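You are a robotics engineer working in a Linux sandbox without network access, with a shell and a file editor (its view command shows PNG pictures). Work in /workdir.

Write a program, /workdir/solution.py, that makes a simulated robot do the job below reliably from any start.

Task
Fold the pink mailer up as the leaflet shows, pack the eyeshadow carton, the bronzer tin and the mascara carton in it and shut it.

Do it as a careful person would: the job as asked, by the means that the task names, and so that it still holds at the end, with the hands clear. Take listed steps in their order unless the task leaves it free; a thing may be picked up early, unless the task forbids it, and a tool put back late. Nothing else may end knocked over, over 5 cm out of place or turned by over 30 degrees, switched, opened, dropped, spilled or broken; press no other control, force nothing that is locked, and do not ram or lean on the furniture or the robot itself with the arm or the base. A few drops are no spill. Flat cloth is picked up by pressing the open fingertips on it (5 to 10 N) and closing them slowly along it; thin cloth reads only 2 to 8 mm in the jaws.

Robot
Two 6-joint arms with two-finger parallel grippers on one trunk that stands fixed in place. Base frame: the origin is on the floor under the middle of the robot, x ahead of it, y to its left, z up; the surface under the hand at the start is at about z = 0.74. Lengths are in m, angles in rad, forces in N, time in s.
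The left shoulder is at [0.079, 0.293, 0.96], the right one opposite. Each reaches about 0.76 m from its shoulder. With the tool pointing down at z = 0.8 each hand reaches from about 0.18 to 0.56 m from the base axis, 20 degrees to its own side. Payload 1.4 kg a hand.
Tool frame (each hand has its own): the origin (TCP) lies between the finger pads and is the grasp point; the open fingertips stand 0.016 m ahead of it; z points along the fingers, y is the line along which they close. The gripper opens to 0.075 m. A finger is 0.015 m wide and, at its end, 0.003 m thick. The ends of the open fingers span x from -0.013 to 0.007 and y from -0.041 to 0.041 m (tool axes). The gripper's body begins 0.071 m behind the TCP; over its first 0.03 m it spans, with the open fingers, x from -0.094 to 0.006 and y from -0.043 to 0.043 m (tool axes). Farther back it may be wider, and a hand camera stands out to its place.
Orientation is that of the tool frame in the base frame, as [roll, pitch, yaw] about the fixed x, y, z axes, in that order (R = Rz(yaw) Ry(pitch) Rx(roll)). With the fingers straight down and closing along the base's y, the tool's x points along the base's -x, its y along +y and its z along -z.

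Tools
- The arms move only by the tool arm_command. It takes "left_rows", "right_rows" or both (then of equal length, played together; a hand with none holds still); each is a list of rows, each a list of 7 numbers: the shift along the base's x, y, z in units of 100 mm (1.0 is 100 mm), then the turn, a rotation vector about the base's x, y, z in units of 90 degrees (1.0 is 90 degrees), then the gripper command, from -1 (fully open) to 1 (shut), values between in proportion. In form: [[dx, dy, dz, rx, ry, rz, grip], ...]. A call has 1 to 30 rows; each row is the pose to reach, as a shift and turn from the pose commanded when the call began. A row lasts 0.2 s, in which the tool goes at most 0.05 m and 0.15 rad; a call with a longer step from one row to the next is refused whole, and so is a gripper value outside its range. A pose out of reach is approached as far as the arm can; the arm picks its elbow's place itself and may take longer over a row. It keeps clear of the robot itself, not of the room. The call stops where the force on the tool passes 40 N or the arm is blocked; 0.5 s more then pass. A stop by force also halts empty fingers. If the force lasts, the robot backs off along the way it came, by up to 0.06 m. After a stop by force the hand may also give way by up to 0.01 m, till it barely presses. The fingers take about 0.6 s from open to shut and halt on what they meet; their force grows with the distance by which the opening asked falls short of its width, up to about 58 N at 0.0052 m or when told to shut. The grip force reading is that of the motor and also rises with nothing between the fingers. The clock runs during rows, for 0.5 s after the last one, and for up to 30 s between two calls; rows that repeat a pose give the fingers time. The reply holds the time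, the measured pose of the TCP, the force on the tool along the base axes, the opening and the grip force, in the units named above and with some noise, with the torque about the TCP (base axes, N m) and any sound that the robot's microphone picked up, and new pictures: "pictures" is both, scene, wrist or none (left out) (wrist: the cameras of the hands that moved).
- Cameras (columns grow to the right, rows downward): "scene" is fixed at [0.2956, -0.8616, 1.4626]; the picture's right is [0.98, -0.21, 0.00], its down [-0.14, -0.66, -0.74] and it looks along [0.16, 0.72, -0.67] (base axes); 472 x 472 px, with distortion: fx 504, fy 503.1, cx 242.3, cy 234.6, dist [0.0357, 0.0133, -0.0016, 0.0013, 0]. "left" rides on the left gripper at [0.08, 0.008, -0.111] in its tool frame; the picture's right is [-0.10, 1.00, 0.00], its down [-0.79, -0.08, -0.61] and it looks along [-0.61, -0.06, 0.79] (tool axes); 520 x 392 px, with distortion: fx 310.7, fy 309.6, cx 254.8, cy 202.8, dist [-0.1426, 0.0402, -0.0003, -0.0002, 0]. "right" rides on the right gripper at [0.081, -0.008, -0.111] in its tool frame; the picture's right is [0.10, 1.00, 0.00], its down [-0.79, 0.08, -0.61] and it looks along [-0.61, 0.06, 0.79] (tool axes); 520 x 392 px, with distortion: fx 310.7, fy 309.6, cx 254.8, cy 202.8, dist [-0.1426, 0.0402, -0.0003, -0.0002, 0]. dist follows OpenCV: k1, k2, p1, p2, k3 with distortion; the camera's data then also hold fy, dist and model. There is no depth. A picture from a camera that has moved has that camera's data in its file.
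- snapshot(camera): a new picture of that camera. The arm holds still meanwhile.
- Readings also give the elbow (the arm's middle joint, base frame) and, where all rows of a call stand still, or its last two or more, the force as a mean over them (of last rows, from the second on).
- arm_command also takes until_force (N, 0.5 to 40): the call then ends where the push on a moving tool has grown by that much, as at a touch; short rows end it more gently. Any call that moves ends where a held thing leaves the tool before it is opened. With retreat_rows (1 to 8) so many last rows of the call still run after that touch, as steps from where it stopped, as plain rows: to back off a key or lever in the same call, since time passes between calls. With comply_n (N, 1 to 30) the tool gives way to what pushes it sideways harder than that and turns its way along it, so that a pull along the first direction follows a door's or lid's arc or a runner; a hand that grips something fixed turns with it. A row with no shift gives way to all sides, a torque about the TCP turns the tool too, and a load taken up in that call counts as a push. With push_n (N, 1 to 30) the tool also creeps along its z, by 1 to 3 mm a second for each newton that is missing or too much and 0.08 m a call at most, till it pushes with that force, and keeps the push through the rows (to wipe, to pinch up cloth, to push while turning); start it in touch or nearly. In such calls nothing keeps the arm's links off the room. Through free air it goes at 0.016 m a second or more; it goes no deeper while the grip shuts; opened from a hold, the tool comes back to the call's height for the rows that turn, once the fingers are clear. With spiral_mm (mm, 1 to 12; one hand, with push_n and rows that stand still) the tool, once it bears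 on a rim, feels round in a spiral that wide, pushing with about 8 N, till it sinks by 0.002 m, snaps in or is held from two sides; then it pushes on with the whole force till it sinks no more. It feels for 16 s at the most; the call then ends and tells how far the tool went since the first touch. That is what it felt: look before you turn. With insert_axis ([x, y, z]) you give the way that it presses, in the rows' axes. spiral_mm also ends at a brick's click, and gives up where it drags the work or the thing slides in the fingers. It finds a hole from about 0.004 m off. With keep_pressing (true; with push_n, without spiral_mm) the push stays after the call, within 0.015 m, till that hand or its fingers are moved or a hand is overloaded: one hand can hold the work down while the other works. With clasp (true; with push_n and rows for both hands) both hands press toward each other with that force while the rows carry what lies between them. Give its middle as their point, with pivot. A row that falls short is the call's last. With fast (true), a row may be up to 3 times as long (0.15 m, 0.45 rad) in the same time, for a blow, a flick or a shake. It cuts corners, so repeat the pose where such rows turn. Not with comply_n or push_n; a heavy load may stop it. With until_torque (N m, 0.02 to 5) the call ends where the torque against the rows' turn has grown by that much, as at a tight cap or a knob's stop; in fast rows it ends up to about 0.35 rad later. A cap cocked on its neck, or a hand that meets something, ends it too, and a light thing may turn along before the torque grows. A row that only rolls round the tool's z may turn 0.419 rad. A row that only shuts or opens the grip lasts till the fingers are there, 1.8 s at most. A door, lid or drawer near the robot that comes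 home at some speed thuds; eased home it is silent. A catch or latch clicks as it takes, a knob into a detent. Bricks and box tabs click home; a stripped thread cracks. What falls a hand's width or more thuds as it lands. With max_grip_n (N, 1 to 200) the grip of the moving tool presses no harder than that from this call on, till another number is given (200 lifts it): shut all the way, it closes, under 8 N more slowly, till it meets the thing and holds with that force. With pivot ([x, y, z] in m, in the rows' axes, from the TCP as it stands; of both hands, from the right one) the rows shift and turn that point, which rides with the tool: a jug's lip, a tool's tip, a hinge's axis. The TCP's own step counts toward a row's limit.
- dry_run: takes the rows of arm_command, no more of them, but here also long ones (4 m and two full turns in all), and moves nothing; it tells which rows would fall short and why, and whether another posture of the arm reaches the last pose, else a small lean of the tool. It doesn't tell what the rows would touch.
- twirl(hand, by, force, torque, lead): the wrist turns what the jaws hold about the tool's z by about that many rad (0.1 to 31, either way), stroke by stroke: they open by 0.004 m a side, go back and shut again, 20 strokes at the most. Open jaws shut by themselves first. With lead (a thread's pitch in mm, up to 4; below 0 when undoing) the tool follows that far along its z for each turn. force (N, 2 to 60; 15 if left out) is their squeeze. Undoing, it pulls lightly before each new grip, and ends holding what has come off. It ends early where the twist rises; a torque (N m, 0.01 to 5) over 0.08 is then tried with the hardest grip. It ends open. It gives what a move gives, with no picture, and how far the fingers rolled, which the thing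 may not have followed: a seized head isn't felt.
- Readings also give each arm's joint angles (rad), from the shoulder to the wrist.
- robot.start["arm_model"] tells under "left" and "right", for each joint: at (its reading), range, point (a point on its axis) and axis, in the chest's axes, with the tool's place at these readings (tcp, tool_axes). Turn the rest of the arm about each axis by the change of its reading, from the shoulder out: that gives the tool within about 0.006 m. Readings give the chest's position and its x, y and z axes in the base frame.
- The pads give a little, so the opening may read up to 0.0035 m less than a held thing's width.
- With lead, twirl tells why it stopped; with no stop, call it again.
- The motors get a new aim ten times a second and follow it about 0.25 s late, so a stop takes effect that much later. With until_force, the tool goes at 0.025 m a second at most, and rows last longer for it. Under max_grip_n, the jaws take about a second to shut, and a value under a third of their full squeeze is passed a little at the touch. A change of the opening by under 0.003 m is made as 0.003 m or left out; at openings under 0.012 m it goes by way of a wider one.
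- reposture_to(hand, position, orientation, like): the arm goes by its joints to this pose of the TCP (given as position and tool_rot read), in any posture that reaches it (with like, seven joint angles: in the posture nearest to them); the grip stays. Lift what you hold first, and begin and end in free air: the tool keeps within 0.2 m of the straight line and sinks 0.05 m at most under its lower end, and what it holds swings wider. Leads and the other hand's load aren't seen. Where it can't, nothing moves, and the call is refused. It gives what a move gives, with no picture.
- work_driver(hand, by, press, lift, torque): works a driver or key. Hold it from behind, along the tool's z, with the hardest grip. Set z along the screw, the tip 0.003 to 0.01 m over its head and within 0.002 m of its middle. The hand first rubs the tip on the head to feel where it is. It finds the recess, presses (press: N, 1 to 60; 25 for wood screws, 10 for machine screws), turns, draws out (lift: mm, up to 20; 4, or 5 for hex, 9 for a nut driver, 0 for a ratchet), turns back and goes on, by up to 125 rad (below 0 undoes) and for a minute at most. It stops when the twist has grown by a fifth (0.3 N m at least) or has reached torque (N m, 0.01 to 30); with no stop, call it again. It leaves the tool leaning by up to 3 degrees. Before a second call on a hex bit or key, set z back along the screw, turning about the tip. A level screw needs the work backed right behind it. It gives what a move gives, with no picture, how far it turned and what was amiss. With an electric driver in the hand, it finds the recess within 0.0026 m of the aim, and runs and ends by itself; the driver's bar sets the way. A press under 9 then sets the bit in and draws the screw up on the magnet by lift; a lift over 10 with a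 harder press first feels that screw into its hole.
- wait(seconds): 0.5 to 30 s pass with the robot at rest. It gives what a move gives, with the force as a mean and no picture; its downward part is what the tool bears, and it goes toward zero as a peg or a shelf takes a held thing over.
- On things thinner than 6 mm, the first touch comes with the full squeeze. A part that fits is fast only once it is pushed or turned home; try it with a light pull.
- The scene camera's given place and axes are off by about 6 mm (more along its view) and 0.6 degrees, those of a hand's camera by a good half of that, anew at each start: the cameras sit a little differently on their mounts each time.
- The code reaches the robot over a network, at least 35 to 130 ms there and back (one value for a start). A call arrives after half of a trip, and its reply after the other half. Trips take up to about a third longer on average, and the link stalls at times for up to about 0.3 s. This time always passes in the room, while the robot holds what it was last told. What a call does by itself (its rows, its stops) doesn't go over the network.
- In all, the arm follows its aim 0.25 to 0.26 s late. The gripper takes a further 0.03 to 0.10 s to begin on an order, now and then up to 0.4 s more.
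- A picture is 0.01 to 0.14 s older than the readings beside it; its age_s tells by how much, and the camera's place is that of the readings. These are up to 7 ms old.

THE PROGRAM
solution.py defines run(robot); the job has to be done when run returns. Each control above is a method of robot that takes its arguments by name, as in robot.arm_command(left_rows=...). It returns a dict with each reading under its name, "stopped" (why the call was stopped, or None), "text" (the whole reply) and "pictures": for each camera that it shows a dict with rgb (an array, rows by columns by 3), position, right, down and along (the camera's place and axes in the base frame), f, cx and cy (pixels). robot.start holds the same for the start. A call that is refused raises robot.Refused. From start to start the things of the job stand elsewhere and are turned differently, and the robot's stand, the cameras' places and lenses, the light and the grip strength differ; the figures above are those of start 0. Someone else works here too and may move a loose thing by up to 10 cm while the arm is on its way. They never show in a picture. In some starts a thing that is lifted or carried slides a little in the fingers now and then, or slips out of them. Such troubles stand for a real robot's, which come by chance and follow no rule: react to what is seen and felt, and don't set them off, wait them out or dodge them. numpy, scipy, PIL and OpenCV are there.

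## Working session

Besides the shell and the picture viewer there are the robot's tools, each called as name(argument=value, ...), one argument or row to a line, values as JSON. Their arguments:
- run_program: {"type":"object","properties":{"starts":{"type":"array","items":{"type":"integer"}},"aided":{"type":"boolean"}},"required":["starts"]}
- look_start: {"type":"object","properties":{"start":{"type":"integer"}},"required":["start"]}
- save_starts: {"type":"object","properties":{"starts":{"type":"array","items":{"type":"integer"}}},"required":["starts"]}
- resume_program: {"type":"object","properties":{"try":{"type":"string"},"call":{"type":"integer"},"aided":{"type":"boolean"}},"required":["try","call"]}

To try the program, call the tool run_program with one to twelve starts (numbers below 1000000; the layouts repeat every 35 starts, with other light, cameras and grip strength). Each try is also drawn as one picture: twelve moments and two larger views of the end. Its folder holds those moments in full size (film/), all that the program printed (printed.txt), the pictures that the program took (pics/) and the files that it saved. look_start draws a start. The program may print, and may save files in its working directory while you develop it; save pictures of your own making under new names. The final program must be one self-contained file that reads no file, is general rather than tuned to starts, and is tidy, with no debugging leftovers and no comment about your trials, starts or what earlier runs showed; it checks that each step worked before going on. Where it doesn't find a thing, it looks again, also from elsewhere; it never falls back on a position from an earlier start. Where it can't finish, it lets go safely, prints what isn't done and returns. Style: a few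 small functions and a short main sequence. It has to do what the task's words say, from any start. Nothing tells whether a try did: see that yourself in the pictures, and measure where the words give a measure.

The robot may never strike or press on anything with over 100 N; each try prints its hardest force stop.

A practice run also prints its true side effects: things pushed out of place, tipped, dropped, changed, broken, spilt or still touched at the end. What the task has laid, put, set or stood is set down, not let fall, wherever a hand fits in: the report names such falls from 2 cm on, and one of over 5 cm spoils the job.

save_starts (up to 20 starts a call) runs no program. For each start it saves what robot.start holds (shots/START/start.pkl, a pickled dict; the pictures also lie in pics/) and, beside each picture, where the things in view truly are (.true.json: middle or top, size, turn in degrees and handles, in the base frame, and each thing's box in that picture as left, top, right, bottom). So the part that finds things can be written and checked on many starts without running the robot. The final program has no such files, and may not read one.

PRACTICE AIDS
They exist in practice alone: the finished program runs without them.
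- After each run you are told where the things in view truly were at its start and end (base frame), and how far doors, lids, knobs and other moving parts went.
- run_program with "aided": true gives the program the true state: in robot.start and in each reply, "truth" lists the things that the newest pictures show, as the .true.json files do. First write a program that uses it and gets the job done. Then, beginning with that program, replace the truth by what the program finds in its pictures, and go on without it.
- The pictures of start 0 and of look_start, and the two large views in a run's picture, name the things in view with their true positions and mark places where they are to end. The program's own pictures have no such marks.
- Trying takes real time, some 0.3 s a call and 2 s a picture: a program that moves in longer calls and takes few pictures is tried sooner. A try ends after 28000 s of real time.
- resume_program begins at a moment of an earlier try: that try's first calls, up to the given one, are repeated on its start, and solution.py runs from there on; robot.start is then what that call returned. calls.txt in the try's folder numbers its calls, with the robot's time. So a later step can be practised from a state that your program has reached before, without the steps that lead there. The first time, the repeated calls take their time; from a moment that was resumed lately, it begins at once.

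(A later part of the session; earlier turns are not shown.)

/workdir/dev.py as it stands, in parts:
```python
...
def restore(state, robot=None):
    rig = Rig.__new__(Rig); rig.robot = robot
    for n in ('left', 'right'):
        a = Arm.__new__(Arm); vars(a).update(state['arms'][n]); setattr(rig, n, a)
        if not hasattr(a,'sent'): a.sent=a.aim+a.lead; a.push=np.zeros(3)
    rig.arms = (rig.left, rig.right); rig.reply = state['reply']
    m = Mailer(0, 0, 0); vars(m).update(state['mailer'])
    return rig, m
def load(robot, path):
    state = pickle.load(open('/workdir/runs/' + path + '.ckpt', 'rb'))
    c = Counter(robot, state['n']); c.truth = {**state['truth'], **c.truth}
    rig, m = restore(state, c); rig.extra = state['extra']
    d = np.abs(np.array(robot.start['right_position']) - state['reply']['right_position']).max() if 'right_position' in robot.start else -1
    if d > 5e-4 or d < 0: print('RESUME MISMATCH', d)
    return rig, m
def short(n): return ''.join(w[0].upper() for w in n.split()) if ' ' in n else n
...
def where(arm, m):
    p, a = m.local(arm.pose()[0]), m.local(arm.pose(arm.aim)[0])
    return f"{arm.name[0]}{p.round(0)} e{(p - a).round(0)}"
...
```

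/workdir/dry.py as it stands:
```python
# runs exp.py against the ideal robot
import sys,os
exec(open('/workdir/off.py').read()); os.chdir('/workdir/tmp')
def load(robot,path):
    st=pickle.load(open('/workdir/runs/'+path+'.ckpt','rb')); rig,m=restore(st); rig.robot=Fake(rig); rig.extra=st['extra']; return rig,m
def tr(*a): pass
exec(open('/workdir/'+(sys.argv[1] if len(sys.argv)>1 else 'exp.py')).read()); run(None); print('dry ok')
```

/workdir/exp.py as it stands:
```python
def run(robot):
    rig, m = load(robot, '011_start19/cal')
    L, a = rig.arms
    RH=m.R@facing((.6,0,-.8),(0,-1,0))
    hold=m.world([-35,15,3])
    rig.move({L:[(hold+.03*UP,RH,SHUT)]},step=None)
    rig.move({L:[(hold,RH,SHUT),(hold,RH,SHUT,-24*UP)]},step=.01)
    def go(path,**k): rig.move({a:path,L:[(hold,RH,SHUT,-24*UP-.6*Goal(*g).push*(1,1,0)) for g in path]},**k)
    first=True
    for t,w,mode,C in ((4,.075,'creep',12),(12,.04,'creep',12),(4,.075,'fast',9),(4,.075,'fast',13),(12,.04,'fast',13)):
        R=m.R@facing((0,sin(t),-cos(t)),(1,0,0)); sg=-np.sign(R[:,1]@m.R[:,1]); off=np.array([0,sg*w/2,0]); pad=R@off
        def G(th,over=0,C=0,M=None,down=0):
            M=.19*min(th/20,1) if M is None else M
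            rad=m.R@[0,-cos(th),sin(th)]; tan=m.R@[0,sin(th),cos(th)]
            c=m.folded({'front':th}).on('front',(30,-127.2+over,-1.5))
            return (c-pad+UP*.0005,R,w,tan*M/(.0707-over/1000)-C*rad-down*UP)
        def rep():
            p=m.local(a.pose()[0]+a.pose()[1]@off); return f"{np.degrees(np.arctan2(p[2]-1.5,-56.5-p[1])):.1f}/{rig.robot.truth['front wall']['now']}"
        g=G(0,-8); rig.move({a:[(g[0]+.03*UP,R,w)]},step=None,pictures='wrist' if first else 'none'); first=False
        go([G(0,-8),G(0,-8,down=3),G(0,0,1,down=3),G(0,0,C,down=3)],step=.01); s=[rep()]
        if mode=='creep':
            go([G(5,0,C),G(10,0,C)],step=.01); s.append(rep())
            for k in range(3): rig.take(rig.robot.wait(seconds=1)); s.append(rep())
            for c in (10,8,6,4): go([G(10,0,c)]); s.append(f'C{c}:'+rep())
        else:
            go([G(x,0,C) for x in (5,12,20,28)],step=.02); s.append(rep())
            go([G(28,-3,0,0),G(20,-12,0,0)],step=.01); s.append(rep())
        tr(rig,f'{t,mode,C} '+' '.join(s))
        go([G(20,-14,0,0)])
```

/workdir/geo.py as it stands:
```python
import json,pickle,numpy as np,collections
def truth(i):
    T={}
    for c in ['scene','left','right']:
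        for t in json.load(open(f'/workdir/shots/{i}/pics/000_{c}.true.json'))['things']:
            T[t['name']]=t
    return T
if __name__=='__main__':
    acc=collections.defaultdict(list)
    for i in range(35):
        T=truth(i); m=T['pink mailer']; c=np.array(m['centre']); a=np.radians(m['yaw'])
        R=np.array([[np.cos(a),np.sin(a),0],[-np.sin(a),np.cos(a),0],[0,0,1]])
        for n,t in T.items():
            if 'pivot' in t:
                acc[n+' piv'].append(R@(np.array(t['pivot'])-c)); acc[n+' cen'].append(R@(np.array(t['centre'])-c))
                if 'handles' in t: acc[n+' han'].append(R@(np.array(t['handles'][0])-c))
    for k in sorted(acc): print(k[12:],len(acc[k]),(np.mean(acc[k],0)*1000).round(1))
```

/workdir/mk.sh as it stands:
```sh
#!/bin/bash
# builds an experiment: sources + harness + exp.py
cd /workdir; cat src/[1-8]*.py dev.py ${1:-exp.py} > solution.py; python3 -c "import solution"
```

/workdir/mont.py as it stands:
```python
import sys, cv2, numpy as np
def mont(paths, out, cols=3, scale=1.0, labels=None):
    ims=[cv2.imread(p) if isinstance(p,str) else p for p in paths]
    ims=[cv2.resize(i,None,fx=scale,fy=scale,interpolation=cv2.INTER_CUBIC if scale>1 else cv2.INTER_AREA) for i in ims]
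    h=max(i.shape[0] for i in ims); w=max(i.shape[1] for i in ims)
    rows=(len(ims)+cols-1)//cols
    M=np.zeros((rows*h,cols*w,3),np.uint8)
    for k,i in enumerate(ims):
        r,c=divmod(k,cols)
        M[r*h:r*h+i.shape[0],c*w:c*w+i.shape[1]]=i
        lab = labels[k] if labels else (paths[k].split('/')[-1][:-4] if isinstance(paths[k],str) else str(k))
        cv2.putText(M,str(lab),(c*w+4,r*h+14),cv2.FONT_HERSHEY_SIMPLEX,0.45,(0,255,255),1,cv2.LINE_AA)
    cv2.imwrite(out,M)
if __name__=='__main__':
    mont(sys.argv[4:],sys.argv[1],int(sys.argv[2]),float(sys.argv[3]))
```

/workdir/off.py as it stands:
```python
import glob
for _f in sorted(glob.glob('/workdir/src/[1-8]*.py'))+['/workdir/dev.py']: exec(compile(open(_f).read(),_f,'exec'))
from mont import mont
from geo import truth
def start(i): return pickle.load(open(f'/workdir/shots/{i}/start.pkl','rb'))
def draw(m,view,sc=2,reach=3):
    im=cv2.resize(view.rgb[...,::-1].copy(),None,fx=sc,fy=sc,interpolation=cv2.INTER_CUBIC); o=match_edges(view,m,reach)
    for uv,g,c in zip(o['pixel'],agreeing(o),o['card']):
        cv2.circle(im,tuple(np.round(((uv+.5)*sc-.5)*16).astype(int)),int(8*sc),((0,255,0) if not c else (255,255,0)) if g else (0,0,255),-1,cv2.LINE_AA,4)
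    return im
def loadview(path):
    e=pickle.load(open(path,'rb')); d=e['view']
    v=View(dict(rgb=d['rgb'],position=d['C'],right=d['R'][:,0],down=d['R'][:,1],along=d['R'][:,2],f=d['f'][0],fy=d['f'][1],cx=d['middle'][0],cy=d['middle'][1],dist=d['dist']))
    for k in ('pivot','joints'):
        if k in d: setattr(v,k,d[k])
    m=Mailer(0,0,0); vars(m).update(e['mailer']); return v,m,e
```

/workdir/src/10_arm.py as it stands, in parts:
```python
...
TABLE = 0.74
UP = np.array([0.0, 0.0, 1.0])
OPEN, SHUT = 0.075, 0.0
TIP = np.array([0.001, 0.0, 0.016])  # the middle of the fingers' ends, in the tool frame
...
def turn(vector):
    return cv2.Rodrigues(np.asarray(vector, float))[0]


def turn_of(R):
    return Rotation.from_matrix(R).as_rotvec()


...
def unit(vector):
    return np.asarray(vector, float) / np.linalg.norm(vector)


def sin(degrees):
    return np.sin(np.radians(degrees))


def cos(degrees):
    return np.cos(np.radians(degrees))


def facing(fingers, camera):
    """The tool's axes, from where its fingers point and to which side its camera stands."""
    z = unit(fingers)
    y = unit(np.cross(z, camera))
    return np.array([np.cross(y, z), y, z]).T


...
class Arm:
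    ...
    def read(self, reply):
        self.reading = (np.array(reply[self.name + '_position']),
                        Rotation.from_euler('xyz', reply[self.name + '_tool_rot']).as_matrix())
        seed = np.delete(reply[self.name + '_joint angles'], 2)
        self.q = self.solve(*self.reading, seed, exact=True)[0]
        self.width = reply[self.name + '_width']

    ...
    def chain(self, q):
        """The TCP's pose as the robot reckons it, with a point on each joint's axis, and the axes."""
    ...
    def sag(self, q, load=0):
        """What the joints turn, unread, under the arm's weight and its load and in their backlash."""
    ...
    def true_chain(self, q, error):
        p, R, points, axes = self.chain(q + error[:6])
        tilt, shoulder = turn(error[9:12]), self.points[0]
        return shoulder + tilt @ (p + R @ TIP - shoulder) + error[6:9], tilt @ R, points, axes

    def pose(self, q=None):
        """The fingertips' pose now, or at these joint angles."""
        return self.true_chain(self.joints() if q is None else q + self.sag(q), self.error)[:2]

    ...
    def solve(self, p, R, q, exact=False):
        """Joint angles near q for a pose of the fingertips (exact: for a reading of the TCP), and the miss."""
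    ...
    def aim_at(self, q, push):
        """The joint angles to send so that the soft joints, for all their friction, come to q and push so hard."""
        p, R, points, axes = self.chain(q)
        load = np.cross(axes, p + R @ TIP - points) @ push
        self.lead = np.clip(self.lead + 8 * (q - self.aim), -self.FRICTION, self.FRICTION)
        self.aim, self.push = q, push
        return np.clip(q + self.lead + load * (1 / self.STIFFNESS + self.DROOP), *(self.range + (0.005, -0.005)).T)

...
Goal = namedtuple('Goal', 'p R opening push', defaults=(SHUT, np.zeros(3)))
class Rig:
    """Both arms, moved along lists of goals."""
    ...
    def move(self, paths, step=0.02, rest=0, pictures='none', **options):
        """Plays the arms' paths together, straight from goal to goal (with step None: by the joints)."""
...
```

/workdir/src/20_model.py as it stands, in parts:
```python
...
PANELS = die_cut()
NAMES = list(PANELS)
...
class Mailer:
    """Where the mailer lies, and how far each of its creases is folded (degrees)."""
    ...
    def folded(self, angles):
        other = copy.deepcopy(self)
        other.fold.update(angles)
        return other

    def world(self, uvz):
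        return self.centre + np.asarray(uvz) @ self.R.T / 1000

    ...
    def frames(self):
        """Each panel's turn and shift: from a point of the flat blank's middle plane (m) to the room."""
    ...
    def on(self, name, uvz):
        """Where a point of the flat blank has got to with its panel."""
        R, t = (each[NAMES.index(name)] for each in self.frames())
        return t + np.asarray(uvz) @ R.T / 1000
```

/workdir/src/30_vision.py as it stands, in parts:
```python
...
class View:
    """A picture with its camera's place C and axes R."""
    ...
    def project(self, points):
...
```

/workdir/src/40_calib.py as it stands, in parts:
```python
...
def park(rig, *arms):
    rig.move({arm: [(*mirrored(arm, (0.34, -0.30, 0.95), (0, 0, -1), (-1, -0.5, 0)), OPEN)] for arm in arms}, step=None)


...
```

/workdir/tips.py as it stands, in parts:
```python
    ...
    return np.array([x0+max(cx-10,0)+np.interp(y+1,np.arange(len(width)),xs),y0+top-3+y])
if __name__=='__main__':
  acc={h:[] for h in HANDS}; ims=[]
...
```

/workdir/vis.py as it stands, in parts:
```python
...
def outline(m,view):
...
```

resume_program(
  try="011_start19",
  call=26,
  aided=true,
)

```text
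start 19: the program crashed; ended at 110 s after 4 calls; force stops 0; side effects: gift is still touched; gift front is still touched; picture: runs/018_start19/film.png
truly, at the start (base frame, m): pink mailer middle [0.379, -0.035, 0.741], turned -87.0 degrees; eyeshadow carton middle [0.289, 0.272, 0.748], turned 73.0 degrees; pink mailer inside top [0.383, -0.035, 0.743], turned -87.0 degrees; bronzer tin middle [0.4, 0.297, 0.748], turned -75.0 degrees; mascara carton middle [0.331, -0.357, 0.749], turned -54.0 degrees; pink mailer right front ear middle [0.295, -0.16, 0.741], turned to -0.0 degrees (shut 90.0, open 0.0); pink mailer left front ear middle [0.283, 0.08, 0.741], turned to -0.0 degrees (shut 90.0, open 0.0); pink mailer left wall top middle [0.37, 0.137, 0.741], turned to 0.0 degrees (shut 90.0, open 0.0); pink mailer left outer wall middle [0.372, 0.099, 0.741], turned to -0.0 degrees (shut 90.0, open 0.0); pink mailer left inner wall middle [0.368, 0.176, 0.741], turned to 0.0 degrees (shut 90.0, open 0.0); pink mailer right outer wall middle [0.386, -0.169, 0.741], turned to -0.0 degrees (shut 90.0, open 0.0); pink mailer front wall middle [0.288, -0.04, 0.741], turned to 0.0 degrees (shut 90.0, open 0.0); pink mailer right wall top middle [0.388, -0.208, 0.741], turned to 0.0 degrees (shut 90.0, open 0.0); pink mailer right inner wall middle [0.39, -0.246, 0.741], turned to 0.0 degrees (shut 90.0, open 0.0); pink mailer left back ear middle [0.464, 0.089, 0.741], turned to 0.0 degrees (shut 90.0, open 0.0); pink mailer right back ear middle [0.476, -0.15, 0.741], turned to 0.0 degrees (shut 90.0, open 0.0)
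truly, at the end (base frame, m): pink mailer middle [0.379, -0.036, 0.741], turned -87.0 degrees; eyeshadow carton middle [0.289, 0.272, 0.748], turned 73.0 degrees; pink mailer inside top [0.383, -0.036, 0.743], turned -87.0 degrees; bronzer tin middle [0.4, 0.297, 0.748], turned -75.0 degrees; pink mailer front wall middle [0.287, -0.041, 0.742], turned to 0.0 degrees (shut 90.0, open 0.0); pink mailer left outer wall middle [0.372, 0.097, 0.742], turned to 0.0 degrees (shut 90.0, open 0.0); pink mailer right front ear middle [0.295, -0.161, 0.742], turned to 0.0 degrees (shut 90.0, open 0.0); pink mailer back wall middle [0.471, -0.031, 0.741], turned to -0.0 degrees (shut 90.0, open 0.0); pink mailer left back ear middle [0.463, 0.089, 0.742], turned to 0.0 degrees (shut 90.0, open 0.0); pink mailer left wall top middle [0.37, 0.136, 0.742], turned to -0.0 degrees (shut 90.0, open 0.0); pink mailer left front ear middle [0.282, 0.079, 0.742], turned to 0.0 degrees (shut 90.0, open 0.0); pink mailer right outer wall middle [0.386, -0.17, 0.742], turned to 0.0 degrees (shut 90.0, open 0.0); pink mailer left inner wall middle [0.367, 0.174, 0.742], turned to -0.0 degrees (shut 90.0, open 0.0); pink mailer right wall top middle [0.388, -0.209, 0.742], turned to -0.0 degrees (shut 90.0, open 0.0); pink mailer lid middle [0.561, -0.026, 0.742], turned to 0.0 degrees (shut 90.0, open 0.0); pink mailer left lid wing middle [0.555, 0.087, 0.742], turned to 0.0 degrees (shut 90.0, open 0.0)
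truly, parts that move: pink mailer right front ear turns from 90 (shut) to 0 (open) degrees: -0 at the start, -0 to -0 on the way, 0 at the end; pink mailer left front ear turns from 90 (shut) to 0 (open) degrees: -0 at the start, -0 to -0 on the way, 0 at the end; pink mailer left wall top turns from 90 (shut) to 0 (open) degrees: 0 at the start, 0 to 0 on the way, -0 at the end; pink mailer left outer wall turns from 90 (shut) to 0 (open) degrees: -0 at the start, -0 to -0 on the way, 0 at the end; pink mailer left inner wall turns from 90 (shut) to 0 (open) degrees: 0 at the start, 0 to 0 on the way, -0 at the end; pink mailer right outer wall turns from 90 (shut) to 0 (open) degrees: -0 at the start, -0 to -0 on the way, 0 at the end; pink mailer front wall turns from 90 (shut) to 0 (open) degrees: 0 at the start, 0 to 0 on the way, 0 at the end; pink mailer right wall top turns from 90 (shut) to 0 (open) degrees: 0 at the start, 0 to 0 on the way, -0 at the end
Traceback (most recent call last):
  File "solution.py", line 741, in run
    go([G(0,-8),G(0,-8,down=3),G(0,0,1,down=3),G(0,0,C,down=3)],step=.01); s=[rep()]
    ~~^^^^^^^^^^^^^^^^^^^^^^^^^^^^^^^^^^^^^^^^^^^^^^^^^^^^^^^^^^^^^^^^^^^
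  File "solution.py", line 729, in go
    def go(path,**k): rig.move({a:path,L:[(hold,RH,SHUT,-24*UP-.6*Goal(*g).push*(1,1,0)) for g in path]},**k)
                      ~~~~~~~~^^^^^^^^^^^^^^^^^^^^^^^^^^^^^^^^^^^^^^^^^^^^^^^^^^^^^^^^^^^^^^^^^^^^^^^^^^^^^^^
  File "solution.py", line 205, in move
    self.play({arm: each[first:first + 30] for arm, each in rows.items()},
    ~~~~~~~~~^^^^^^^^^^^^^^^^^^^^^^^^^^^^^^^^^^^^^^^^^^^^^^^^^^^^^^^^^^^^^
  File "solution.py", line 223, in play
    raise Trouble(fault)
<run_path>.Trouble: stopped in row 12 (left hand): the arm was blocked; the commanded pose is now the measured one
```

```bash
cd /workdir && cat > tmp/t.py <<'EOF'
exec(open('/workdir/off.py').read())
rig,m=restore(pickle.load(open('runs/011_start19/cal.ckpt','rb'))); L,a=rig.arms
def dev(arm,p,R,F):
    q=arm.solve(p,R,arm.q)[0]; arm.aim=q; arm.lead*=0; s=arm.aim_at(q,np.array(F,float)); A,B=arm.chain(q),arm.chain(s)
    return f"{np.linalg.norm(A[0]-B[0])*1000:.0f}mm {np.linalg.norm(turn_of(A[1]@B[1].T)):.2f}rad dq {(s-q).round(2)}"
hold=m.world([-35,15,3])
for f in ((.6,0,-.8),(.4,0,-.9),(.2,0,-1),(0,0,-1),(.2,-.3,-1)):
  for F in ((0,0,-20),(-5.4,0,-20),(-7.2,0,-24)): print(f,F,dev(L,hold,m.R@facing(f,(0,-1,0)),F))
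for F in (9,12,15): print(F,dev(a,m.world([30,-100,3]),m.R@facing((0,.1,-1),(1,0,0)),(F,0,0)))
EOF
python3 tmp/t.py; tail -5 runs/018_start19/calls.txt
```

```text
(0.6, 0, -0.8) (0, 0, -20) 112mm 0.36rad dq [ 0.    0.11  0.06  0.12  0.24 -0.06]
(0.6, 0, -0.8) (-5.4, 0, -20) 138mm 0.45rad dq [ 0.02  0.12  0.09  0.23  0.18 -0.06]
(0.6, 0, -0.8) (-7.2, 0, -24) 168mm 0.56rad dq [ 0.03  0.15  0.11  0.29  0.21 -0.07]
(0.4, 0, -0.9) (0, 0, -20) 101mm 0.31rad dq [ 0.    0.11  0.06  0.08  0.19 -0.04]
(0.4, 0, -0.9) (-5.4, 0, -20) 130mm 0.42rad dq [ 0.02  0.13  0.09  0.2   0.13 -0.04]
(0.4, 0, -0.9) (-7.2, 0, -24) 158mm 0.52rad dq [ 0.03  0.15  0.11  0.25  0.14 -0.05]
(0.2, 0, -1) (0, 0, -20) 86mm 0.24rad dq [ 0.    0.11  0.06  0.02  0.13 -0.02]
(0.2, 0, -1) (-5.4, 0, -20) 114mm 0.36rad dq [ 0.02  0.13  0.08  0.14  0.06 -0.02]
(0.2, 0, -1) (-7.2, 0, -24) 139mm 0.45rad dq [ 0.03  0.15  0.1   0.19  0.07 -0.03]
(0, 0, -1) (0, 0, -20) 73mm 0.15rad dq [ 0.    0.12  0.06 -0.04  0.07 -0.  ]
(0, 0, -1) (-5.4, 0, -20) 96mm 0.28rad dq [ 0.02  0.13  0.08  0.08  0.   -0.01]
(0, 0, -1) (-7.2, 0, -24) 118mm 0.36rad dq [ 0.03  0.15  0.09  0.11 -0.   -0.01]
(0.2, -0.3, -1) (0, 0, -20) 82mm 0.19rad dq [ 0.    0.11  0.05 -0.12  0.18 -0.02]
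(0.2, -0.3, -1) (-5.4, 0, -20) 89mm 0.23rad dq [ 0.02  0.13  0.07 -0.01  0.14 -0.02]
(0.2, -0.3, -1) (-7.2, 0, -24) 109mm 0.29rad dq [ 0.03  0.15  0.08  0.01  0.16 -0.03]
9 61mm 0.24rad dq [-0.03 -0.01 -0.03 -0.14  0.14 -0.04]
12 82mm 0.31rad dq [-0.04 -0.02 -0.04 -0.19  0.19 -0.05]
15 102mm 0.39rad dq [-0.05 -0.02 -0.05 -0.24  0.24 -0.07]
26 98.4 s arm_command
27 101.0 s arm_command
28 104.2 s arm_command
29 106.5 s arm_command
30 110.3 s arm_command
```

```bash
cd /workdir && sed -i 's/facing((.6,0,-.8),(0,-1,0))/facing((.25,-.15,-1),(0,-1,0))/; s/hold=m.world(\[-35,15,3\])/hold=m.world([-70,10,3])/; s/-24\*UP/-23*UP/g' exp.py && python3 dry.py && ./mk.sh
```

```text
dry ok
```

resume_program(
  try="011_start19",
  call=26,
  aided=true,
)

```text
start 19: the program crashed; ended at 110 s after 5 calls; force stops 0; side effects: gift is still touched; gift front is still touched; picture: runs/019_start19/film.png
truly, at the start (base frame, m): pink mailer middle [0.379, -0.035, 0.741], turned -87.0 degrees; eyeshadow carton middle [0.289, 0.272, 0.748], turned 73.0 degrees; pink mailer inside top [0.383, -0.035, 0.743], turned -87.0 degrees; bronzer tin middle [0.4, 0.297, 0.748], turned -75.0 degrees; mascara carton middle [0.331, -0.357, 0.749], turned -54.0 degrees; pink mailer right front ear middle [0.295, -0.16, 0.741], turned to -0.0 degrees (shut 90.0, open 0.0); pink mailer left front ear middle [0.283, 0.08, 0.741], turned to -0.0 degrees (shut 90.0, open 0.0); pink mailer left wall top middle [0.37, 0.137, 0.741], turned to 0.0 degrees (shut 90.0, open 0.0); pink mailer left outer wall middle [0.372, 0.099, 0.741], turned to -0.0 degrees (shut 90.0, open 0.0); pink mailer left inner wall middle [0.368, 0.176, 0.741], turned to 0.0 degrees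 (shut 90.0, open 0.0); pink mailer right outer wall middle [0.386, -0.169, 0.741], turned to -0.0 degrees (shut 90.0, open 0.0); pink mailer front wall middle [0.288, -0.04, 0.741], turned to 0.0 degrees (shut 90.0, open 0.0); pink mailer right wall top middle [0.388, -0.208, 0.741], turned to 0.0 degrees (shut 90.0, open 0.0); pink mailer right inner wall middle [0.39, -0.246, 0.741], turned to 0.0 degrees (shut 90.0, open 0.0); pink mailer left back ear middle [0.464, 0.089, 0.741], turned to 0.0 degrees (shut 90.0, open 0.0); pink mailer right back ear middle [0.476, -0.15, 0.741], turned to 0.0 degrees (shut 90.0, open 0.0)
truly, at the end (base frame, m): pink mailer middle [0.384, -0.034, 0.741], turned -84.0 degrees; eyeshadow carton middle [0.289, 0.272, 0.748], turned 73.0 degrees; pink mailer inside top [0.388, -0.034, 0.743], turned -84.0 degrees; bronzer tin middle [0.4, 0.297, 0.748], turned -75.0 degrees; pink mailer front wall middle [0.293, -0.043, 0.742], turned to 0.2 degrees (shut 90.0, open 0.0); pink mailer left outer wall middle [0.371, 0.099, 0.742], turned to 0.0 degrees (shut 90.0, open 0.0); pink mailer right front ear middle [0.306, -0.163, 0.742], turned to 0.0 degrees (shut 90.0, open 0.0); pink mailer left back ear middle [0.463, 0.094, 0.742], turned to 0.0 degrees (shut 90.0, open 0.0); pink mailer left wall top middle [0.367, 0.138, 0.742], turned to -0.0 degrees (shut 90.0, open 0.0); pink mailer left front ear middle [0.282, 0.076, 0.742], turned to 0.0 degrees (shut 90.0, open 0.0); pink mailer back wall middle [0.476, -0.025, 0.742], turned to 0.0 degrees (shut 90.0, open 0.0); pink mailer left inner wall middle [0.364, 0.176, 0.742], turned to -0.0 degrees (shut 90.0, open 0.0); pink mailer right outer wall middle [0.398, -0.168,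 0.742], turned to -0.0 degrees (shut 90.0, open 0.0); pink mailer right wall top middle [0.401, -0.206, 0.742], turned to 0.0 degrees (shut 90.0, open 0.0); pink mailer left lid wing middle [0.554, 0.096, 0.742], turned to 0.0 degrees (shut 90.0, open 0.0); pink mailer lid middle [0.566, -0.016, 0.742], turned to -0.0 degrees (shut 90.0, open 0.0)
truly, parts that move: pink mailer right front ear turns from 90 (shut) to 0 (open) degrees: -0 at the start, -0 to -0 on the way, 0 at the end; pink mailer left front ear turns from 90 (shut) to 0 (open) degrees: -0 at the start, -0 to -0 on the way, 0 at the end; pink mailer left wall top turns from 90 (shut) to 0 (open) degrees: 0 at the start, 0 to 0 on the way, -0 at the end; pink mailer left outer wall turns from 90 (shut) to 0 (open) degrees: -0 at the start, -0 to -0 on the way, 0 at the end; pink mailer left inner wall turns from 90 (shut) to 0 (open) degrees: 0 at the start, 0 to 0 on the way, -0 at the end; pink mailer right outer wall turns from 90 (shut) to 0 (open) degrees: -0 at the start, -0 to -0 on the way, -0 at the end; pink mailer front wall turns from 90 (shut) to 0 (open) degrees: 0 at the start, 0 to 0.2 on the way, 0.2 at the end; pink mailer right wall top turns from 90 (shut) to 0 (open) degrees: 0 at the start, 0 to 0 on the way, 0 at the end
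Traceback (most recent call last):
  File "solution.py", line 743, in run
    go([G(5,0,C),G(10,0,C)],step=.01); s.append(rep())
    ~~^^^^^^^^^^^^^^^^^^^^^^^^^^^^^^^
  File "solution.py", line 729, in go
    def go(path,**k): rig.move({a:path,L:[(hold,RH,SHUT,-23*UP-.6*Goal(*g).push*(1,1,0)) for g in path]},**k)
                      ~~~~~~~~^^^^^^^^^^^^^^^^^^^^^^^^^^^^^^^^^^^^^^^^^^^^^^^^^^^^^^^^^^^^^^^^^^^^^^^^^^^^^^^
  File "solution.py", line 205, in move
    self.play({arm: each[first:first + 30] for arm, each in rows.items()},
    ~~~~~~~~~^^^^^^^^^^^^^^^^^^^^^^^^^^^^^^^^^^^^^^^^^^^^^^^^^^^^^^^^^^^^^
  File "solution.py", line 223, in play
    raise Trouble(fault)
<run_path>.Trouble: right hand out of reach, approached as far as the arm can: row 1 (row 1: the arm would meet the other arm; short by 0.017 m and 0.035 rad)
```

```bash
cd /workdir
cat > exp.py <<'EOF'
def force(a):
    p,R,P,A=a.chain(a.q); J=np.cross(A,p+R@TIP-P); W=1/(a.FRICTION*a.STIFFNESS)
    return np.linalg.lstsq(J*W[:,None],(a.sent-a.q)/a.FRICTION,rcond=None)[0]
def run(robot):
    rig, m = load(robot, '011_start19/cal')
    L, a = rig.arms
    RH=m.R@facing((.15,0,-1),(-.5,-1,0)); hold=m.world([-90,0,3])
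    R=m.R@facing((0,0,-1),(0,-1,0)); p=m.world([150,0,3])
    rig.move({L:[(hold+.03*UP,RH,SHUT)],a:[(p+.03*UP,R,SHUT)]},step=None)
    rig.move({L:[(hold,RH,SHUT),(hold,RH,SHUT,-18*UP)],a:[(p,R,SHUT),(p,R,SHUT,-7*UP)]},step=.01)
    for f in (0,2,4,6,8,10):
        rig.move({a:[(p,R,SHUT,-7*UP-f*m.R[:,0])]},rest=2); print(f,where(a,m),(force(a)@m.R).round(1),where(L,m))
    rig.move({a:[(a.pose()[0],R,SHUT),(a.pose()[0]+.05*UP,R,SHUT)],L:[(hold,RH,SHUT),(hold+.05*UP,RH,SHUT)]}); park(rig,L); tr(rig)
    first=True
    for u,edge,N,C in ((0,-119,14,5),(0,-119,14,8),(40,-127.2,16,7)):
        def G(th,dv=0,dz=0,N=0,w=OPEN):
            R=m.R@facing((0,-sin(th),-cos(th)),(1,0,0)); sg=np.sign(R[:,1]@m.R[:,1])
            return (m.world([u,edge+74+dv,3+dz])-R@[0,sg*OPEN/2,0],R,w,-N*UP)
        rig.move({a:[G(-8,-5,30)]},step=None,pictures='wrist' if first else 'none',max_grip_n=C); first=False
        rig.move({a:[G(-8,-5,7.5),G(-8,-5,7.5,2),G(-8,0,7.5,2),G(-2.3,0,0,2),G(-2.3,0,0,N)]},step=.005); tr(rig,where(a,m))
        rig.move({a:[G(-2.3,0,0,N,SHUT)]},rest=5); print('w',a.width,rig.reply['right_grasp_force'])
        for th in (5,12,20,30):
            rig.move({a:[G(th,0,0,N,SHUT)]},step=.02); tr(rig,f'{th} w {a.width} {where(a,m)}')
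        rig.move({a:[G(30,0,0,N)]},rest=3); rig.move({a:[G(20,0,0),G(0,0,50)]},pictures='wrist'); tr(rig,'released')
        if rig.robot.truth['front wall']['now']>4: break
EOF
python3 dry.py | grep -v '^[0-9w]' && ./mk.sh
```

```text
dry ok
```

resume_program(
  try="011_start19",
  call=26,
  aided=true,
)

```text
start 19: the program ran to its end; ended at 140 s after 19 calls; force stops 0; side effects: none; picture: runs/020_start19/film.png
truly, at the start (base frame, m): pink mailer middle [0.379, -0.035, 0.741], turned -87.0 degrees; eyeshadow carton middle [0.289, 0.272, 0.748], turned 73.0 degrees; pink mailer inside top [0.383, -0.035, 0.743], turned -87.0 degrees; bronzer tin middle [0.4, 0.297, 0.748], turned -75.0 degrees; mascara carton middle [0.331, -0.357, 0.749], turned -54.0 degrees; pink mailer right front ear middle [0.295, -0.16, 0.741], turned to -0.0 degrees (shut 90.0, open 0.0); pink mailer left front ear middle [0.283, 0.08, 0.741], turned to -0.0 degrees (shut 90.0, open 0.0); pink mailer left wall top middle [0.37, 0.137, 0.741], turned to 0.0 degrees (shut 90.0, open 0.0); pink mailer left outer wall middle [0.372, 0.099, 0.741], turned to -0.0 degrees (shut 90.0, open 0.0); pink mailer left inner wall middle [0.368, 0.176, 0.741], turned to 0.0 degrees (shut 90.0, open 0.0); pink mailer right outer wall middle [0.386, -0.169, 0.741], turned to -0.0 degrees (shut 90.0, open 0.0); pink mailer front wall middle [0.288, -0.04, 0.741], turned to 0.0 degrees (shut 90.0, open 0.0); pink mailer right wall top middle [0.388, -0.208, 0.741], turned to 0.0 degrees (shut 90.0, open 0.0); pink mailer right inner wall middle [0.39, -0.246, 0.741], turned to 0.0 degrees (shut 90.0, open 0.0); pink mailer left back ear middle [0.464, 0.089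, 0.741], turned to 0.0 degrees (shut 90.0, open 0.0); pink mailer right back ear middle [0.476, -0.15, 0.741], turned to 0.0 degrees (shut 90.0, open 0.0)
truly, at the end (base frame, m): pink mailer middle [0.385, -0.035, 0.742], turned -87.0 degrees; eyeshadow carton middle [0.289, 0.272, 0.748], turned 73.0 degrees; pink mailer inside top [0.389, -0.035, 0.743], turned -87.0 degrees; bronzer tin middle [0.4, 0.297, 0.748], turned -75.0 degrees; mascara carton middle [0.331, -0.357, 0.749], turned -54.0 degrees; pink mailer front wall middle [0.294, -0.04, 0.747], turned to 9.8 degrees (shut 90.0, open 0.0); pink mailer right front ear middle [0.302, -0.16, 0.747], turned to 0.0 degrees (shut 90.0, open 0.0); pink mailer left front ear middle [0.289, 0.08, 0.747], turned to 0.0 degrees (shut 90.0, open 0.0); pink mailer right outer wall middle [0.393, -0.169, 0.742], turned to -0.0 degrees (shut 90.0, open 0.0); pink mailer left outer wall middle [0.378, 0.099, 0.742], turned to -0.0 degrees (shut 90.0, open 0.0); pink mailer back wall middle [0.478, -0.03, 0.742], turned to -0.0 degrees (shut 90.0, open 0.0); pink mailer right wall top middle [0.395, -0.207, 0.742], turned to 0.2 degrees (shut 90.0, open 0.0); pink mailer left wall top middle [0.376, 0.138, 0.742], turned to 0.0 degrees (shut 90.0, open 0.0); pink mailer right back ear middle [0.483, -0.15, 0.742], turned to 0.0 degrees (shut 90.0, open 0.0); pink mailer left back ear middle [0.469, 0.09, 0.742], turned to 0.0 degrees (shut 90.0, open 0.0); pink mailer right inner wall middle [0.397, -0.246, 0.742], turned to 0.0 degrees (shut 90.0, open 0.0)
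truly, parts that move: pink mailer right front ear turns from 90 (shut) to 0 (open) degrees: -0 at the start, -0 to -0 on the way, 0 at the end; pink mailer left front ear turns from 90 (shut) to 0 (open) degrees: -0 at the start, -0 to -0 on the way, 0 at the end; pink mailer left wall top turns from 90 (shut) to 0 (open) degrees: 0 at the start, 0 to 0 on the way, 0 at the end; pink mailer left outer wall turns from 90 (shut) to 0 (open) degrees: -0 at the start, -0 to -0 on the way, -0 at the end; pink mailer left inner wall turns from 90 (shut) to 0 (open) degrees: 0 at the start, 0 to 0 on the way, 0 at the end; pink mailer right outer wall turns from 90 (shut) to 0 (open) degrees: -0 at the start, -0 to -0 on the way, -0 at the end; pink mailer front wall turns from 90 (shut) to 0 (open) degrees: 0 at the start, 0 to 22.8 on the way, 9.8 at the end; pink mailer right wall top turns from 90 (shut) to 0 (open) degrees: 0 at the start, 0 to 0.2 on the way, 0.2 at the end
0 r[150.  -1.   2.] e[ 0. -1. -1.] [-0.5 -0.4 -9.8] l[-90.  -1.   2.] e[ 0. -1. -1.]
2 r[150.  -1.   2.] e[-0. -1. -1.] [-2.5 -0.4 -9.8] l[-90.  -1.   2.] e[ 0. -1. -1.]
4 r[150.  -1.   2.] e[-0. -1. -1.] [-4.6 -0.3 -9.8] l[-90.  -1.   2.] e[ 0. -1. -1.]
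6 r[150.  -2.   2.] e[-0. -2. -1.] [-6.6 -0.3 -9.5] l[-90.  -1.   2.] e[ 0. -1. -1.]
8 r[150.  -1.   2.] e[-0. -1. -1.] [-8.6 -0.3 -9.4] l[-90.  -1.   2.] e[ 0. -1. -1.]
10 r[127.  -1.   2.] e[-23.  -1.  -1.] [-7. -0. -9.] l[-90.  -1.   2.] e[-0. -1. -1.]
 0.379,-0.035,0.742 y-87.0 t0 
r[  2. -88.   0.] e[ 2. -5. -1.] 0.379,-0.035,0.741 y-87.0 t0 
w 0.0669 4.3
5 w 0.0666 r[  2. -85.   4.] e[ 2. -2. -2.] 0.379,-0.035,0.741 y-87.0 t0 FW=7
12 w 0.0642 r[  2. -85.   8.] e[ 2. -3. -3.] 0.379,-0.035,0.741 y-87.0 t0 FW=14
20 w 0.0636 r[  2. -84.  13.] e[ 2. -3. -3.] 0.379,-0.035,0.741 y-87.0 t0 FW=23
30 w 0.0336 r[  1. -71.  10.] e[  1.   6. -12.] 0.382,-0.034,0.742 y-87.0 t0 FW=10
released 0.385,-0.035,0.742 y-87.0 t0 FW=10
```

```bash
cd /workdir
cat > geom.py <<'EOF'
exec(open('/workdir/off.py').read())
from scipy.spatial import cKDTree
def _box(x,y,z,s=9):
    g=[np.linspace(a,b,max(2,int((b-a)/s)+2)) for a,b in (x,y,z)]; P=np.stack(np.meshgrid(*g),-1).reshape(-1,3)
    return P[((P==[x[0],y[0],z[0]])|(P==[x[1],y[1],z[1]])).any(1)]
def _finger():
    P=[]
    for d in (0,4,8,13,19,26,33,40,47,54,60,66,72,80,88,98):
        x0=np.interp(d,[0,46,59,66,72],[-5,-44,-59,-74,-92]); t=np.interp(d,[0,20,40,60,88],[2,5.5,10,18,27])
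        for x in np.linspace(x0,5.5,max(2,int((5.5-x0)/8)+2)):
            P+=[(x,0,-d),(x,t,-d)]
        P+=[(x0,t/2,-d),(5.5,t/2,-d)]
    return np.array(P)
FING=_finger()
_a=np.linspace(0,2*np.pi,16,endpoint=False)
BODY=np.vstack([_box((-95,6),(-44,44),(-116,-84)),[(-45+30*np.cos(a),30*np.sin(a),z) for a in _a for z in np.arange(-120,-215,-10)],_box((-15,70),(-8,8),(-141,-129)),_box((62,102),(-25,25),(-152,-112))])
def cloud(a,q,w,true=True):
    p,R,P,A=a.true_chain(q+a.sag(q),a.error) if true else a.chain(q)
    if not true: p=p+R@TIP
    F=FING+(0,w*500,0); H=np.vstack([F,F*(1,-1,1),BODY])
    links=np.vstack([np.linspace(P[i],P[j],n) for i,j,n in ((2,3,14),(3,4,5))]+[[P[3]+A[3]*.015,P[3]-A[3]*.015]])
    return p+H@R.T/1000, -H[:,2]*(np.arange(len(H))<2*len(F))+200*(np.arange(len(H))>=2*len(F)), links
DT=np.array([cv2.distanceTransform(1-p.mask,cv2.DIST_L2,5) for p in PANELS.values()])
def panel_dist(m,P,skip=()):
    R,t=m.frames(); X=np.einsum('kji,knj->kni',R,P[None]-t[:,None])*1000
    u=np.clip(np.round(X[...,0]+260),0,519).astype(int); v=np.clip(np.round(X[...,1]+140),0,459).astype(int)
    out=np.hypot(X[...,0]+260-u,X[...,1]+140-v); D=np.hypot(DT[np.arange(len(R))[:,None],v,u]+np.where(out>1,out,0),X[...,2])-1.5
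    for s in skip: D[NAMES.index(s)]=1e3
    return D
def platform(P): return np.hypot(np.maximum(P[:,0]-.14,0),np.maximum(np.maximum(P[:,2]-.915,.80-P[:,2]),0))*1000
def clearances(m,items,skip=(),tip=25):
    "items: list of (arm, goal, seed q). Returns dict of clearances in mm"
    out={}; sent=[]; qs=[]
    for a,g,q0 in items:
        g=Goal(*g); a.lead=np.zeros(6); q,e=a.solve(g.p,g.R,q0); a.aim=q; s=a.aim_at(q,np.array(g.push,float)); n=a.name[0]; qs.append(q)
        P,depth,links=cloud(a,q,g.opening); far=depth>tip
        D=panel_dist(m,P[far],skip); k=D.min(1).argmin(); out[n+':'+short(NAMES[k])]=D.min()
        out[n+':table']=min((P[far,2].min()-TABLE)*1000+5,(links[:,2].min()-TABLE)*1000-40)
        out[n+':linkcard']=panel_dist(m,links).min()-38
        S=cloud(a,s,g.opening,False); sent.append(S)
        out[n+':plat']=min(platform(S[0]).min(),platform(S[2]).min()-35)-15
        out[n+':lim']=np.minimum(s-a.range[:,0],a.range[:,1]-s).min()*150-e*3000
        if len(items)>1: sent.append((P,depth,links))
    if len(items)>1:
        d=[]
        for A,B in ((sent[0],sent[2]),(sent[1],sent[3])):
            TA,TB=cKDTree(A[0]),cKDTree(B[0]); d.append(min(TA.query(B[0][::2])[0].min()*1000,TA.query(B[2])[0].min()*1000-38,TB.query(A[2])[0].min()*1000-38,cKDTree(A[2]).query(B[2])[0].min()*1000-76))
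        out['hands']=min(d)-20
    return out,qs
def brief(c,lim=25): return ' '.join(f'{k}={v:.0f}' for k,v in sorted(c.items(),key=lambda x:x[1]) if v<lim)
def fresh():
    rig=Rig(type('R',(),dict(start=start(19)))); return rig
def picture(m,items,eyes=((-.1,-.5,1.1),(.36,0,1.7),(.36,-.9,.85)),f=900):
    ims=[]
    for eye in eyes:
        eye=np.array(eye,float); look=m.centre+(0,0,.08); z=unit(look-eye); x=unit(np.cross(z,UP if abs(z[2])<.95 else (1,0,0))); y=np.cross(z,x)
        v=View(dict(rgb=np.zeros((420,520,3),np.uint8),position=eye,right=x,down=y,along=z,f=f*np.linalg.norm(look-eye),cx=260,cy=210)); im=np.full((420,520,3),255,np.uint8)
        for n,p in PANELS.items(): cv2.polylines(im,[v.project(m.on(n,np.c_[p.outline,0*p.outline[:,0]])).round().astype(np.int32)],True,(150,80,220),1,cv2.LINE_AA)
        for (a,g,q),col in zip(items,((200,60,0),(0,130,0))):
            P,d,l=cloud(a,a.solve(g[0],g[1],q)[0],Goal(*g).opening)
            for uv in v.project(P): cv2.circle(im,tuple(np.round(uv).astype(int)),0,col,-1)
            for uv in v.project(l): cv2.circle(im,tuple(np.round(uv).astype(int)),int(f*.035),col,1)
        ims.append(im)
    return ims
if __name__=='__main__':
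    rig,m=restore(pickle.load(open('runs/011_start19/cal.ckpt','rb'))); L,a=rig.arms
    for t,w in ((15,.03),(20,.03),(25,.03)):
        R=m.R@facing((0,sin(t),-cos(t)),(1,0,0)); p=m.world([50,-135.2,20])+R@[0,np.sign(R[:,1]@m.R[:,1])*w/2,0]
        print(t,brief(clearances(m,[(a,(p,R,w),a.q)])[0]))
    for f,h,N,C,u,t,w in (((.25,-.15,-1),(-70,10,3),23,12,30,4,.075),((.6,0,-.8),(-35,15,3),20,9,40,10,.045)):
      for th in (0,5,15):
        R=m.R@facing((0,sin(t),-cos(t)),(1,0,0)); p=m.folded({'front':th}).on('front',(u,-127.2,-1.5))+R@[0,np.sign(R[:,1]@m.R[:,1])*w/2,0]; F=m.R@[0,C,0]
        print(th,brief(clearances(m,[(a,(p,R,w,F),a.q),(L,(m.world(h),m.R@facing(f,(0,-1,0)),0,-N*UP-.6*F),L.q)])[0],60))
EOF
python3 geom.py
```

```text
15 r:plat=21
20 r:plat=8
25 r:plat=-7
0 hands=-20 l:floor=20 r:front=23 l:table=28 r:table=30
5 hands=-22 l:floor=20 l:table=28 r:front=29 r:table=37
15 hands=-25 l:floor=20 l:table=28 r:front=41 r:table=49
0 hands=12 l:floor=17 r:front=23 l:table=25 r:table=29 l:plat=58
5 hands=12 l:floor=17 l:table=25 r:front=29 r:table=36 l:plat=58
15 hands=12 l:floor=17 l:table=25 r:front=41 r:table=48 l:plat=58
```

```bash
cd /workdir && cat >> geom.py <<'EOF'
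def aimed(az,tilt,cam):
    "fingers tilted from straight down by tilt toward azimuth az (0=+u, 90=+v); camera toward azimuth cam"
    return turn(np.radians(tilt)*np.array([sin(az),-cos(az),0]))@facing((0,0,-1),(cos(cam),sin(cam),0))
def score(frames,x,xcs=(.345,.385),show=False,cap=22,tip=25):
    tot=[]
    for xc in xcs:
        m0=Mailer(xc,0,-90); qs=None
        for m,goals,*skip in frames(m0,x):
            if qs is None: qs=[SEED[a.name] for a,g in goals]
            c,qs=clearances(m,[(a,g,q) for (a,g),q in zip(goals,qs)],skip[0] if skip else (),tip); tot+=list(c.values())
            if show: print('  ',xc,brief(c,cap))
    tot=np.minimum(tot,cap+10); return -np.log(np.sum(np.exp(-(tot-tot.min())/5)))*5+tot.min()
def optimise(frames,x0,sig,n=150,pen=None,seed=0,**kw):
    rng=np.random.default_rng(seed); x=np.array(x0,float); sig=np.array(sig,float); f=lambda x:score(frames,x,**kw)-(pen(x) if pen else 0); best=f(x); s=1
    for i in range(n):
        y=x+s*sig*rng.normal(size=len(x))*(rng.random(len(x))<.5); v=f(y)
        if v>best: x,best=y,v; s=min(s*1.3,1.5)
        else: s=max(s*.95,.15)
    print('best',round(best,1),x.round().tolist()); score(frames,x.round(),show=True,**kw); return x.round()
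RIG=fresh(); LA,RA=RIG.arms
SEED={'right':np.array([.5,.5,1.5,.9,1.57,0]),'left':np.array([-.5,.5,1.5,.9,1.57,0])}
if abs(np.linalg.norm(LA.chain(SEED['left'])[0][1])>.4): SEED['left'][0]*=-1
EOF
sed -i "s/^if __name__=='__main__':/if False:/" geom.py
cat > tmp/t.py <<'EOF'
exec(open('/workdir/geom.py').read())
print(SEED,LA.chain(SEED['left'])[0],RA.chain(SEED['right'])[0])
for arm in (RA,LA):
  for lam in (10,20,30):
    def frames(m,x):
        for th in (-8,20,40):
            R=m.R@turn([0,-np.radians(th),0])@facing((0,sin(lam),-cos(lam)),(0,-1,0)); sg=np.sign(R[:,1]@m.R[:,0])
            yield m.folded({'right wing':max(th,0)}),[(arm,(m.world([74,193,3])+R@[-.005,sg*OPEN/2,0],R,OPEN,-12*UP))]
    print(arm.name,lam); score(frames,None,show=True,cap=12)
def frames(m,x):
    R=m.R@aimed(*x[:3]); H=m.R@aimed(*x[3:6])
    for th in (0,35,70,95,113):
        mm=m.folded({'right wing':30,'back':th,'lid':min(th,20)/2}); F=m.R@[0,-sin(th),cos(th)]*1.6
        yield mm,[(RA,(mm.on('right wing',(120,190,-5)),R,0,F)),(LA,(m.world([x[6],x[7],3]),H,0,-13*UP))]
t0=time.time()
x=optimise(frames,[170,55,-90, 45,35,-135,-30,-20],[15,8,20,20,8,25,10,8],n=200,pen=lambda x:max(0,abs(x[6]-0)-45)+max(0,-x[7]-25)+max(0,x[4]-35)*.5,tip=35); print(time.time()-t0)
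EOF
python3 tmp/t.py
```

```text
{'right': array([0.5 , 0.5 , 1.5 , 0.9 , 1.57, 0.  ]), 'left': array([0.5 , 0.5 , 1.5 , 0.9 , 1.57, 0.  ])} [0.41888694 0.10370754 0.90043003] [ 0.41880485 -0.10381837  0.90049904]
right 10
   0.345 
   0.345 r:lim=-65
   0.345 r:lim=-143 r:lid=6
   0.385 r:lim=-27
   0.385 r:lim=-168
   0.385 r:lim=-226 r:RW=4
right 20
   0.345 
   0.345 
   0.345 r:lim=-80 r:lid=12
   0.385 
   0.385 r:lim=-36
   0.385 r:lim=-163 r:RW=11
right 30
   0.345 r:RW=12
   0.345 
   0.345 
   0.385 r:RW=12
   0.385 
   0.385 r:lim=-51 r:lid=12
left 10
   0.345 l:lim=-358 l:back=7
   0.345 l:lim=-125
   0.345 l:lim=-1115 l:table=-151 l:linkcard=-35 l:floor=-1
   0.385 l:lim=-448 l:back=6
   0.385 l:lim=-223
   0.385 l:lim=-88
left 20
   0.345 l:lim=-257 l:RBE=8
   0.345 l:lim=-2
   0.345 
   0.385 l:lim=-342 l:back=6
   0.385 l:lim=-114
   0.385 l:lim=-1254 l:table=-158 l:linkcard=-35 l:floor=-1
left 30
   0.345 l:lim=-157 l:RW=8
   0.345 l:lim=-1231 l:table=-184 l:linkcard=-35 l:back=1
   0.345 l:lim=-1268 l:table=-171 l:linkcard=-35 l:floor=-1
   0.385 l:lim=-238 l:RBE=7
   0.385 l:lim=-8
   0.385 l:lim=-1324 l:table=-169 l:linkcard=-35 l:front=-1
best -15.8 [174.0, 59.0, -87.0, 77.0, 21.0, -137.0, -6.0, -6.0]
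   0.345 r:RW=10
   0.345 r:RW=7
   0.345 r:RW=8
   0.345 l:linkcard=-6 l:lid=-1 r:RW=17
   0.345 l:linkcard=-7 l:lid=-1 hands=13
   0.385 r:RW=10
   0.385 r:RW=7
   0.385 r:RW=8
   0.385 l:linkcard=-8 l:lid=-1 r:RW=18
   0.385 l:linkcard=-6 l:lid=-1 hands=13
38.41331338882446
```

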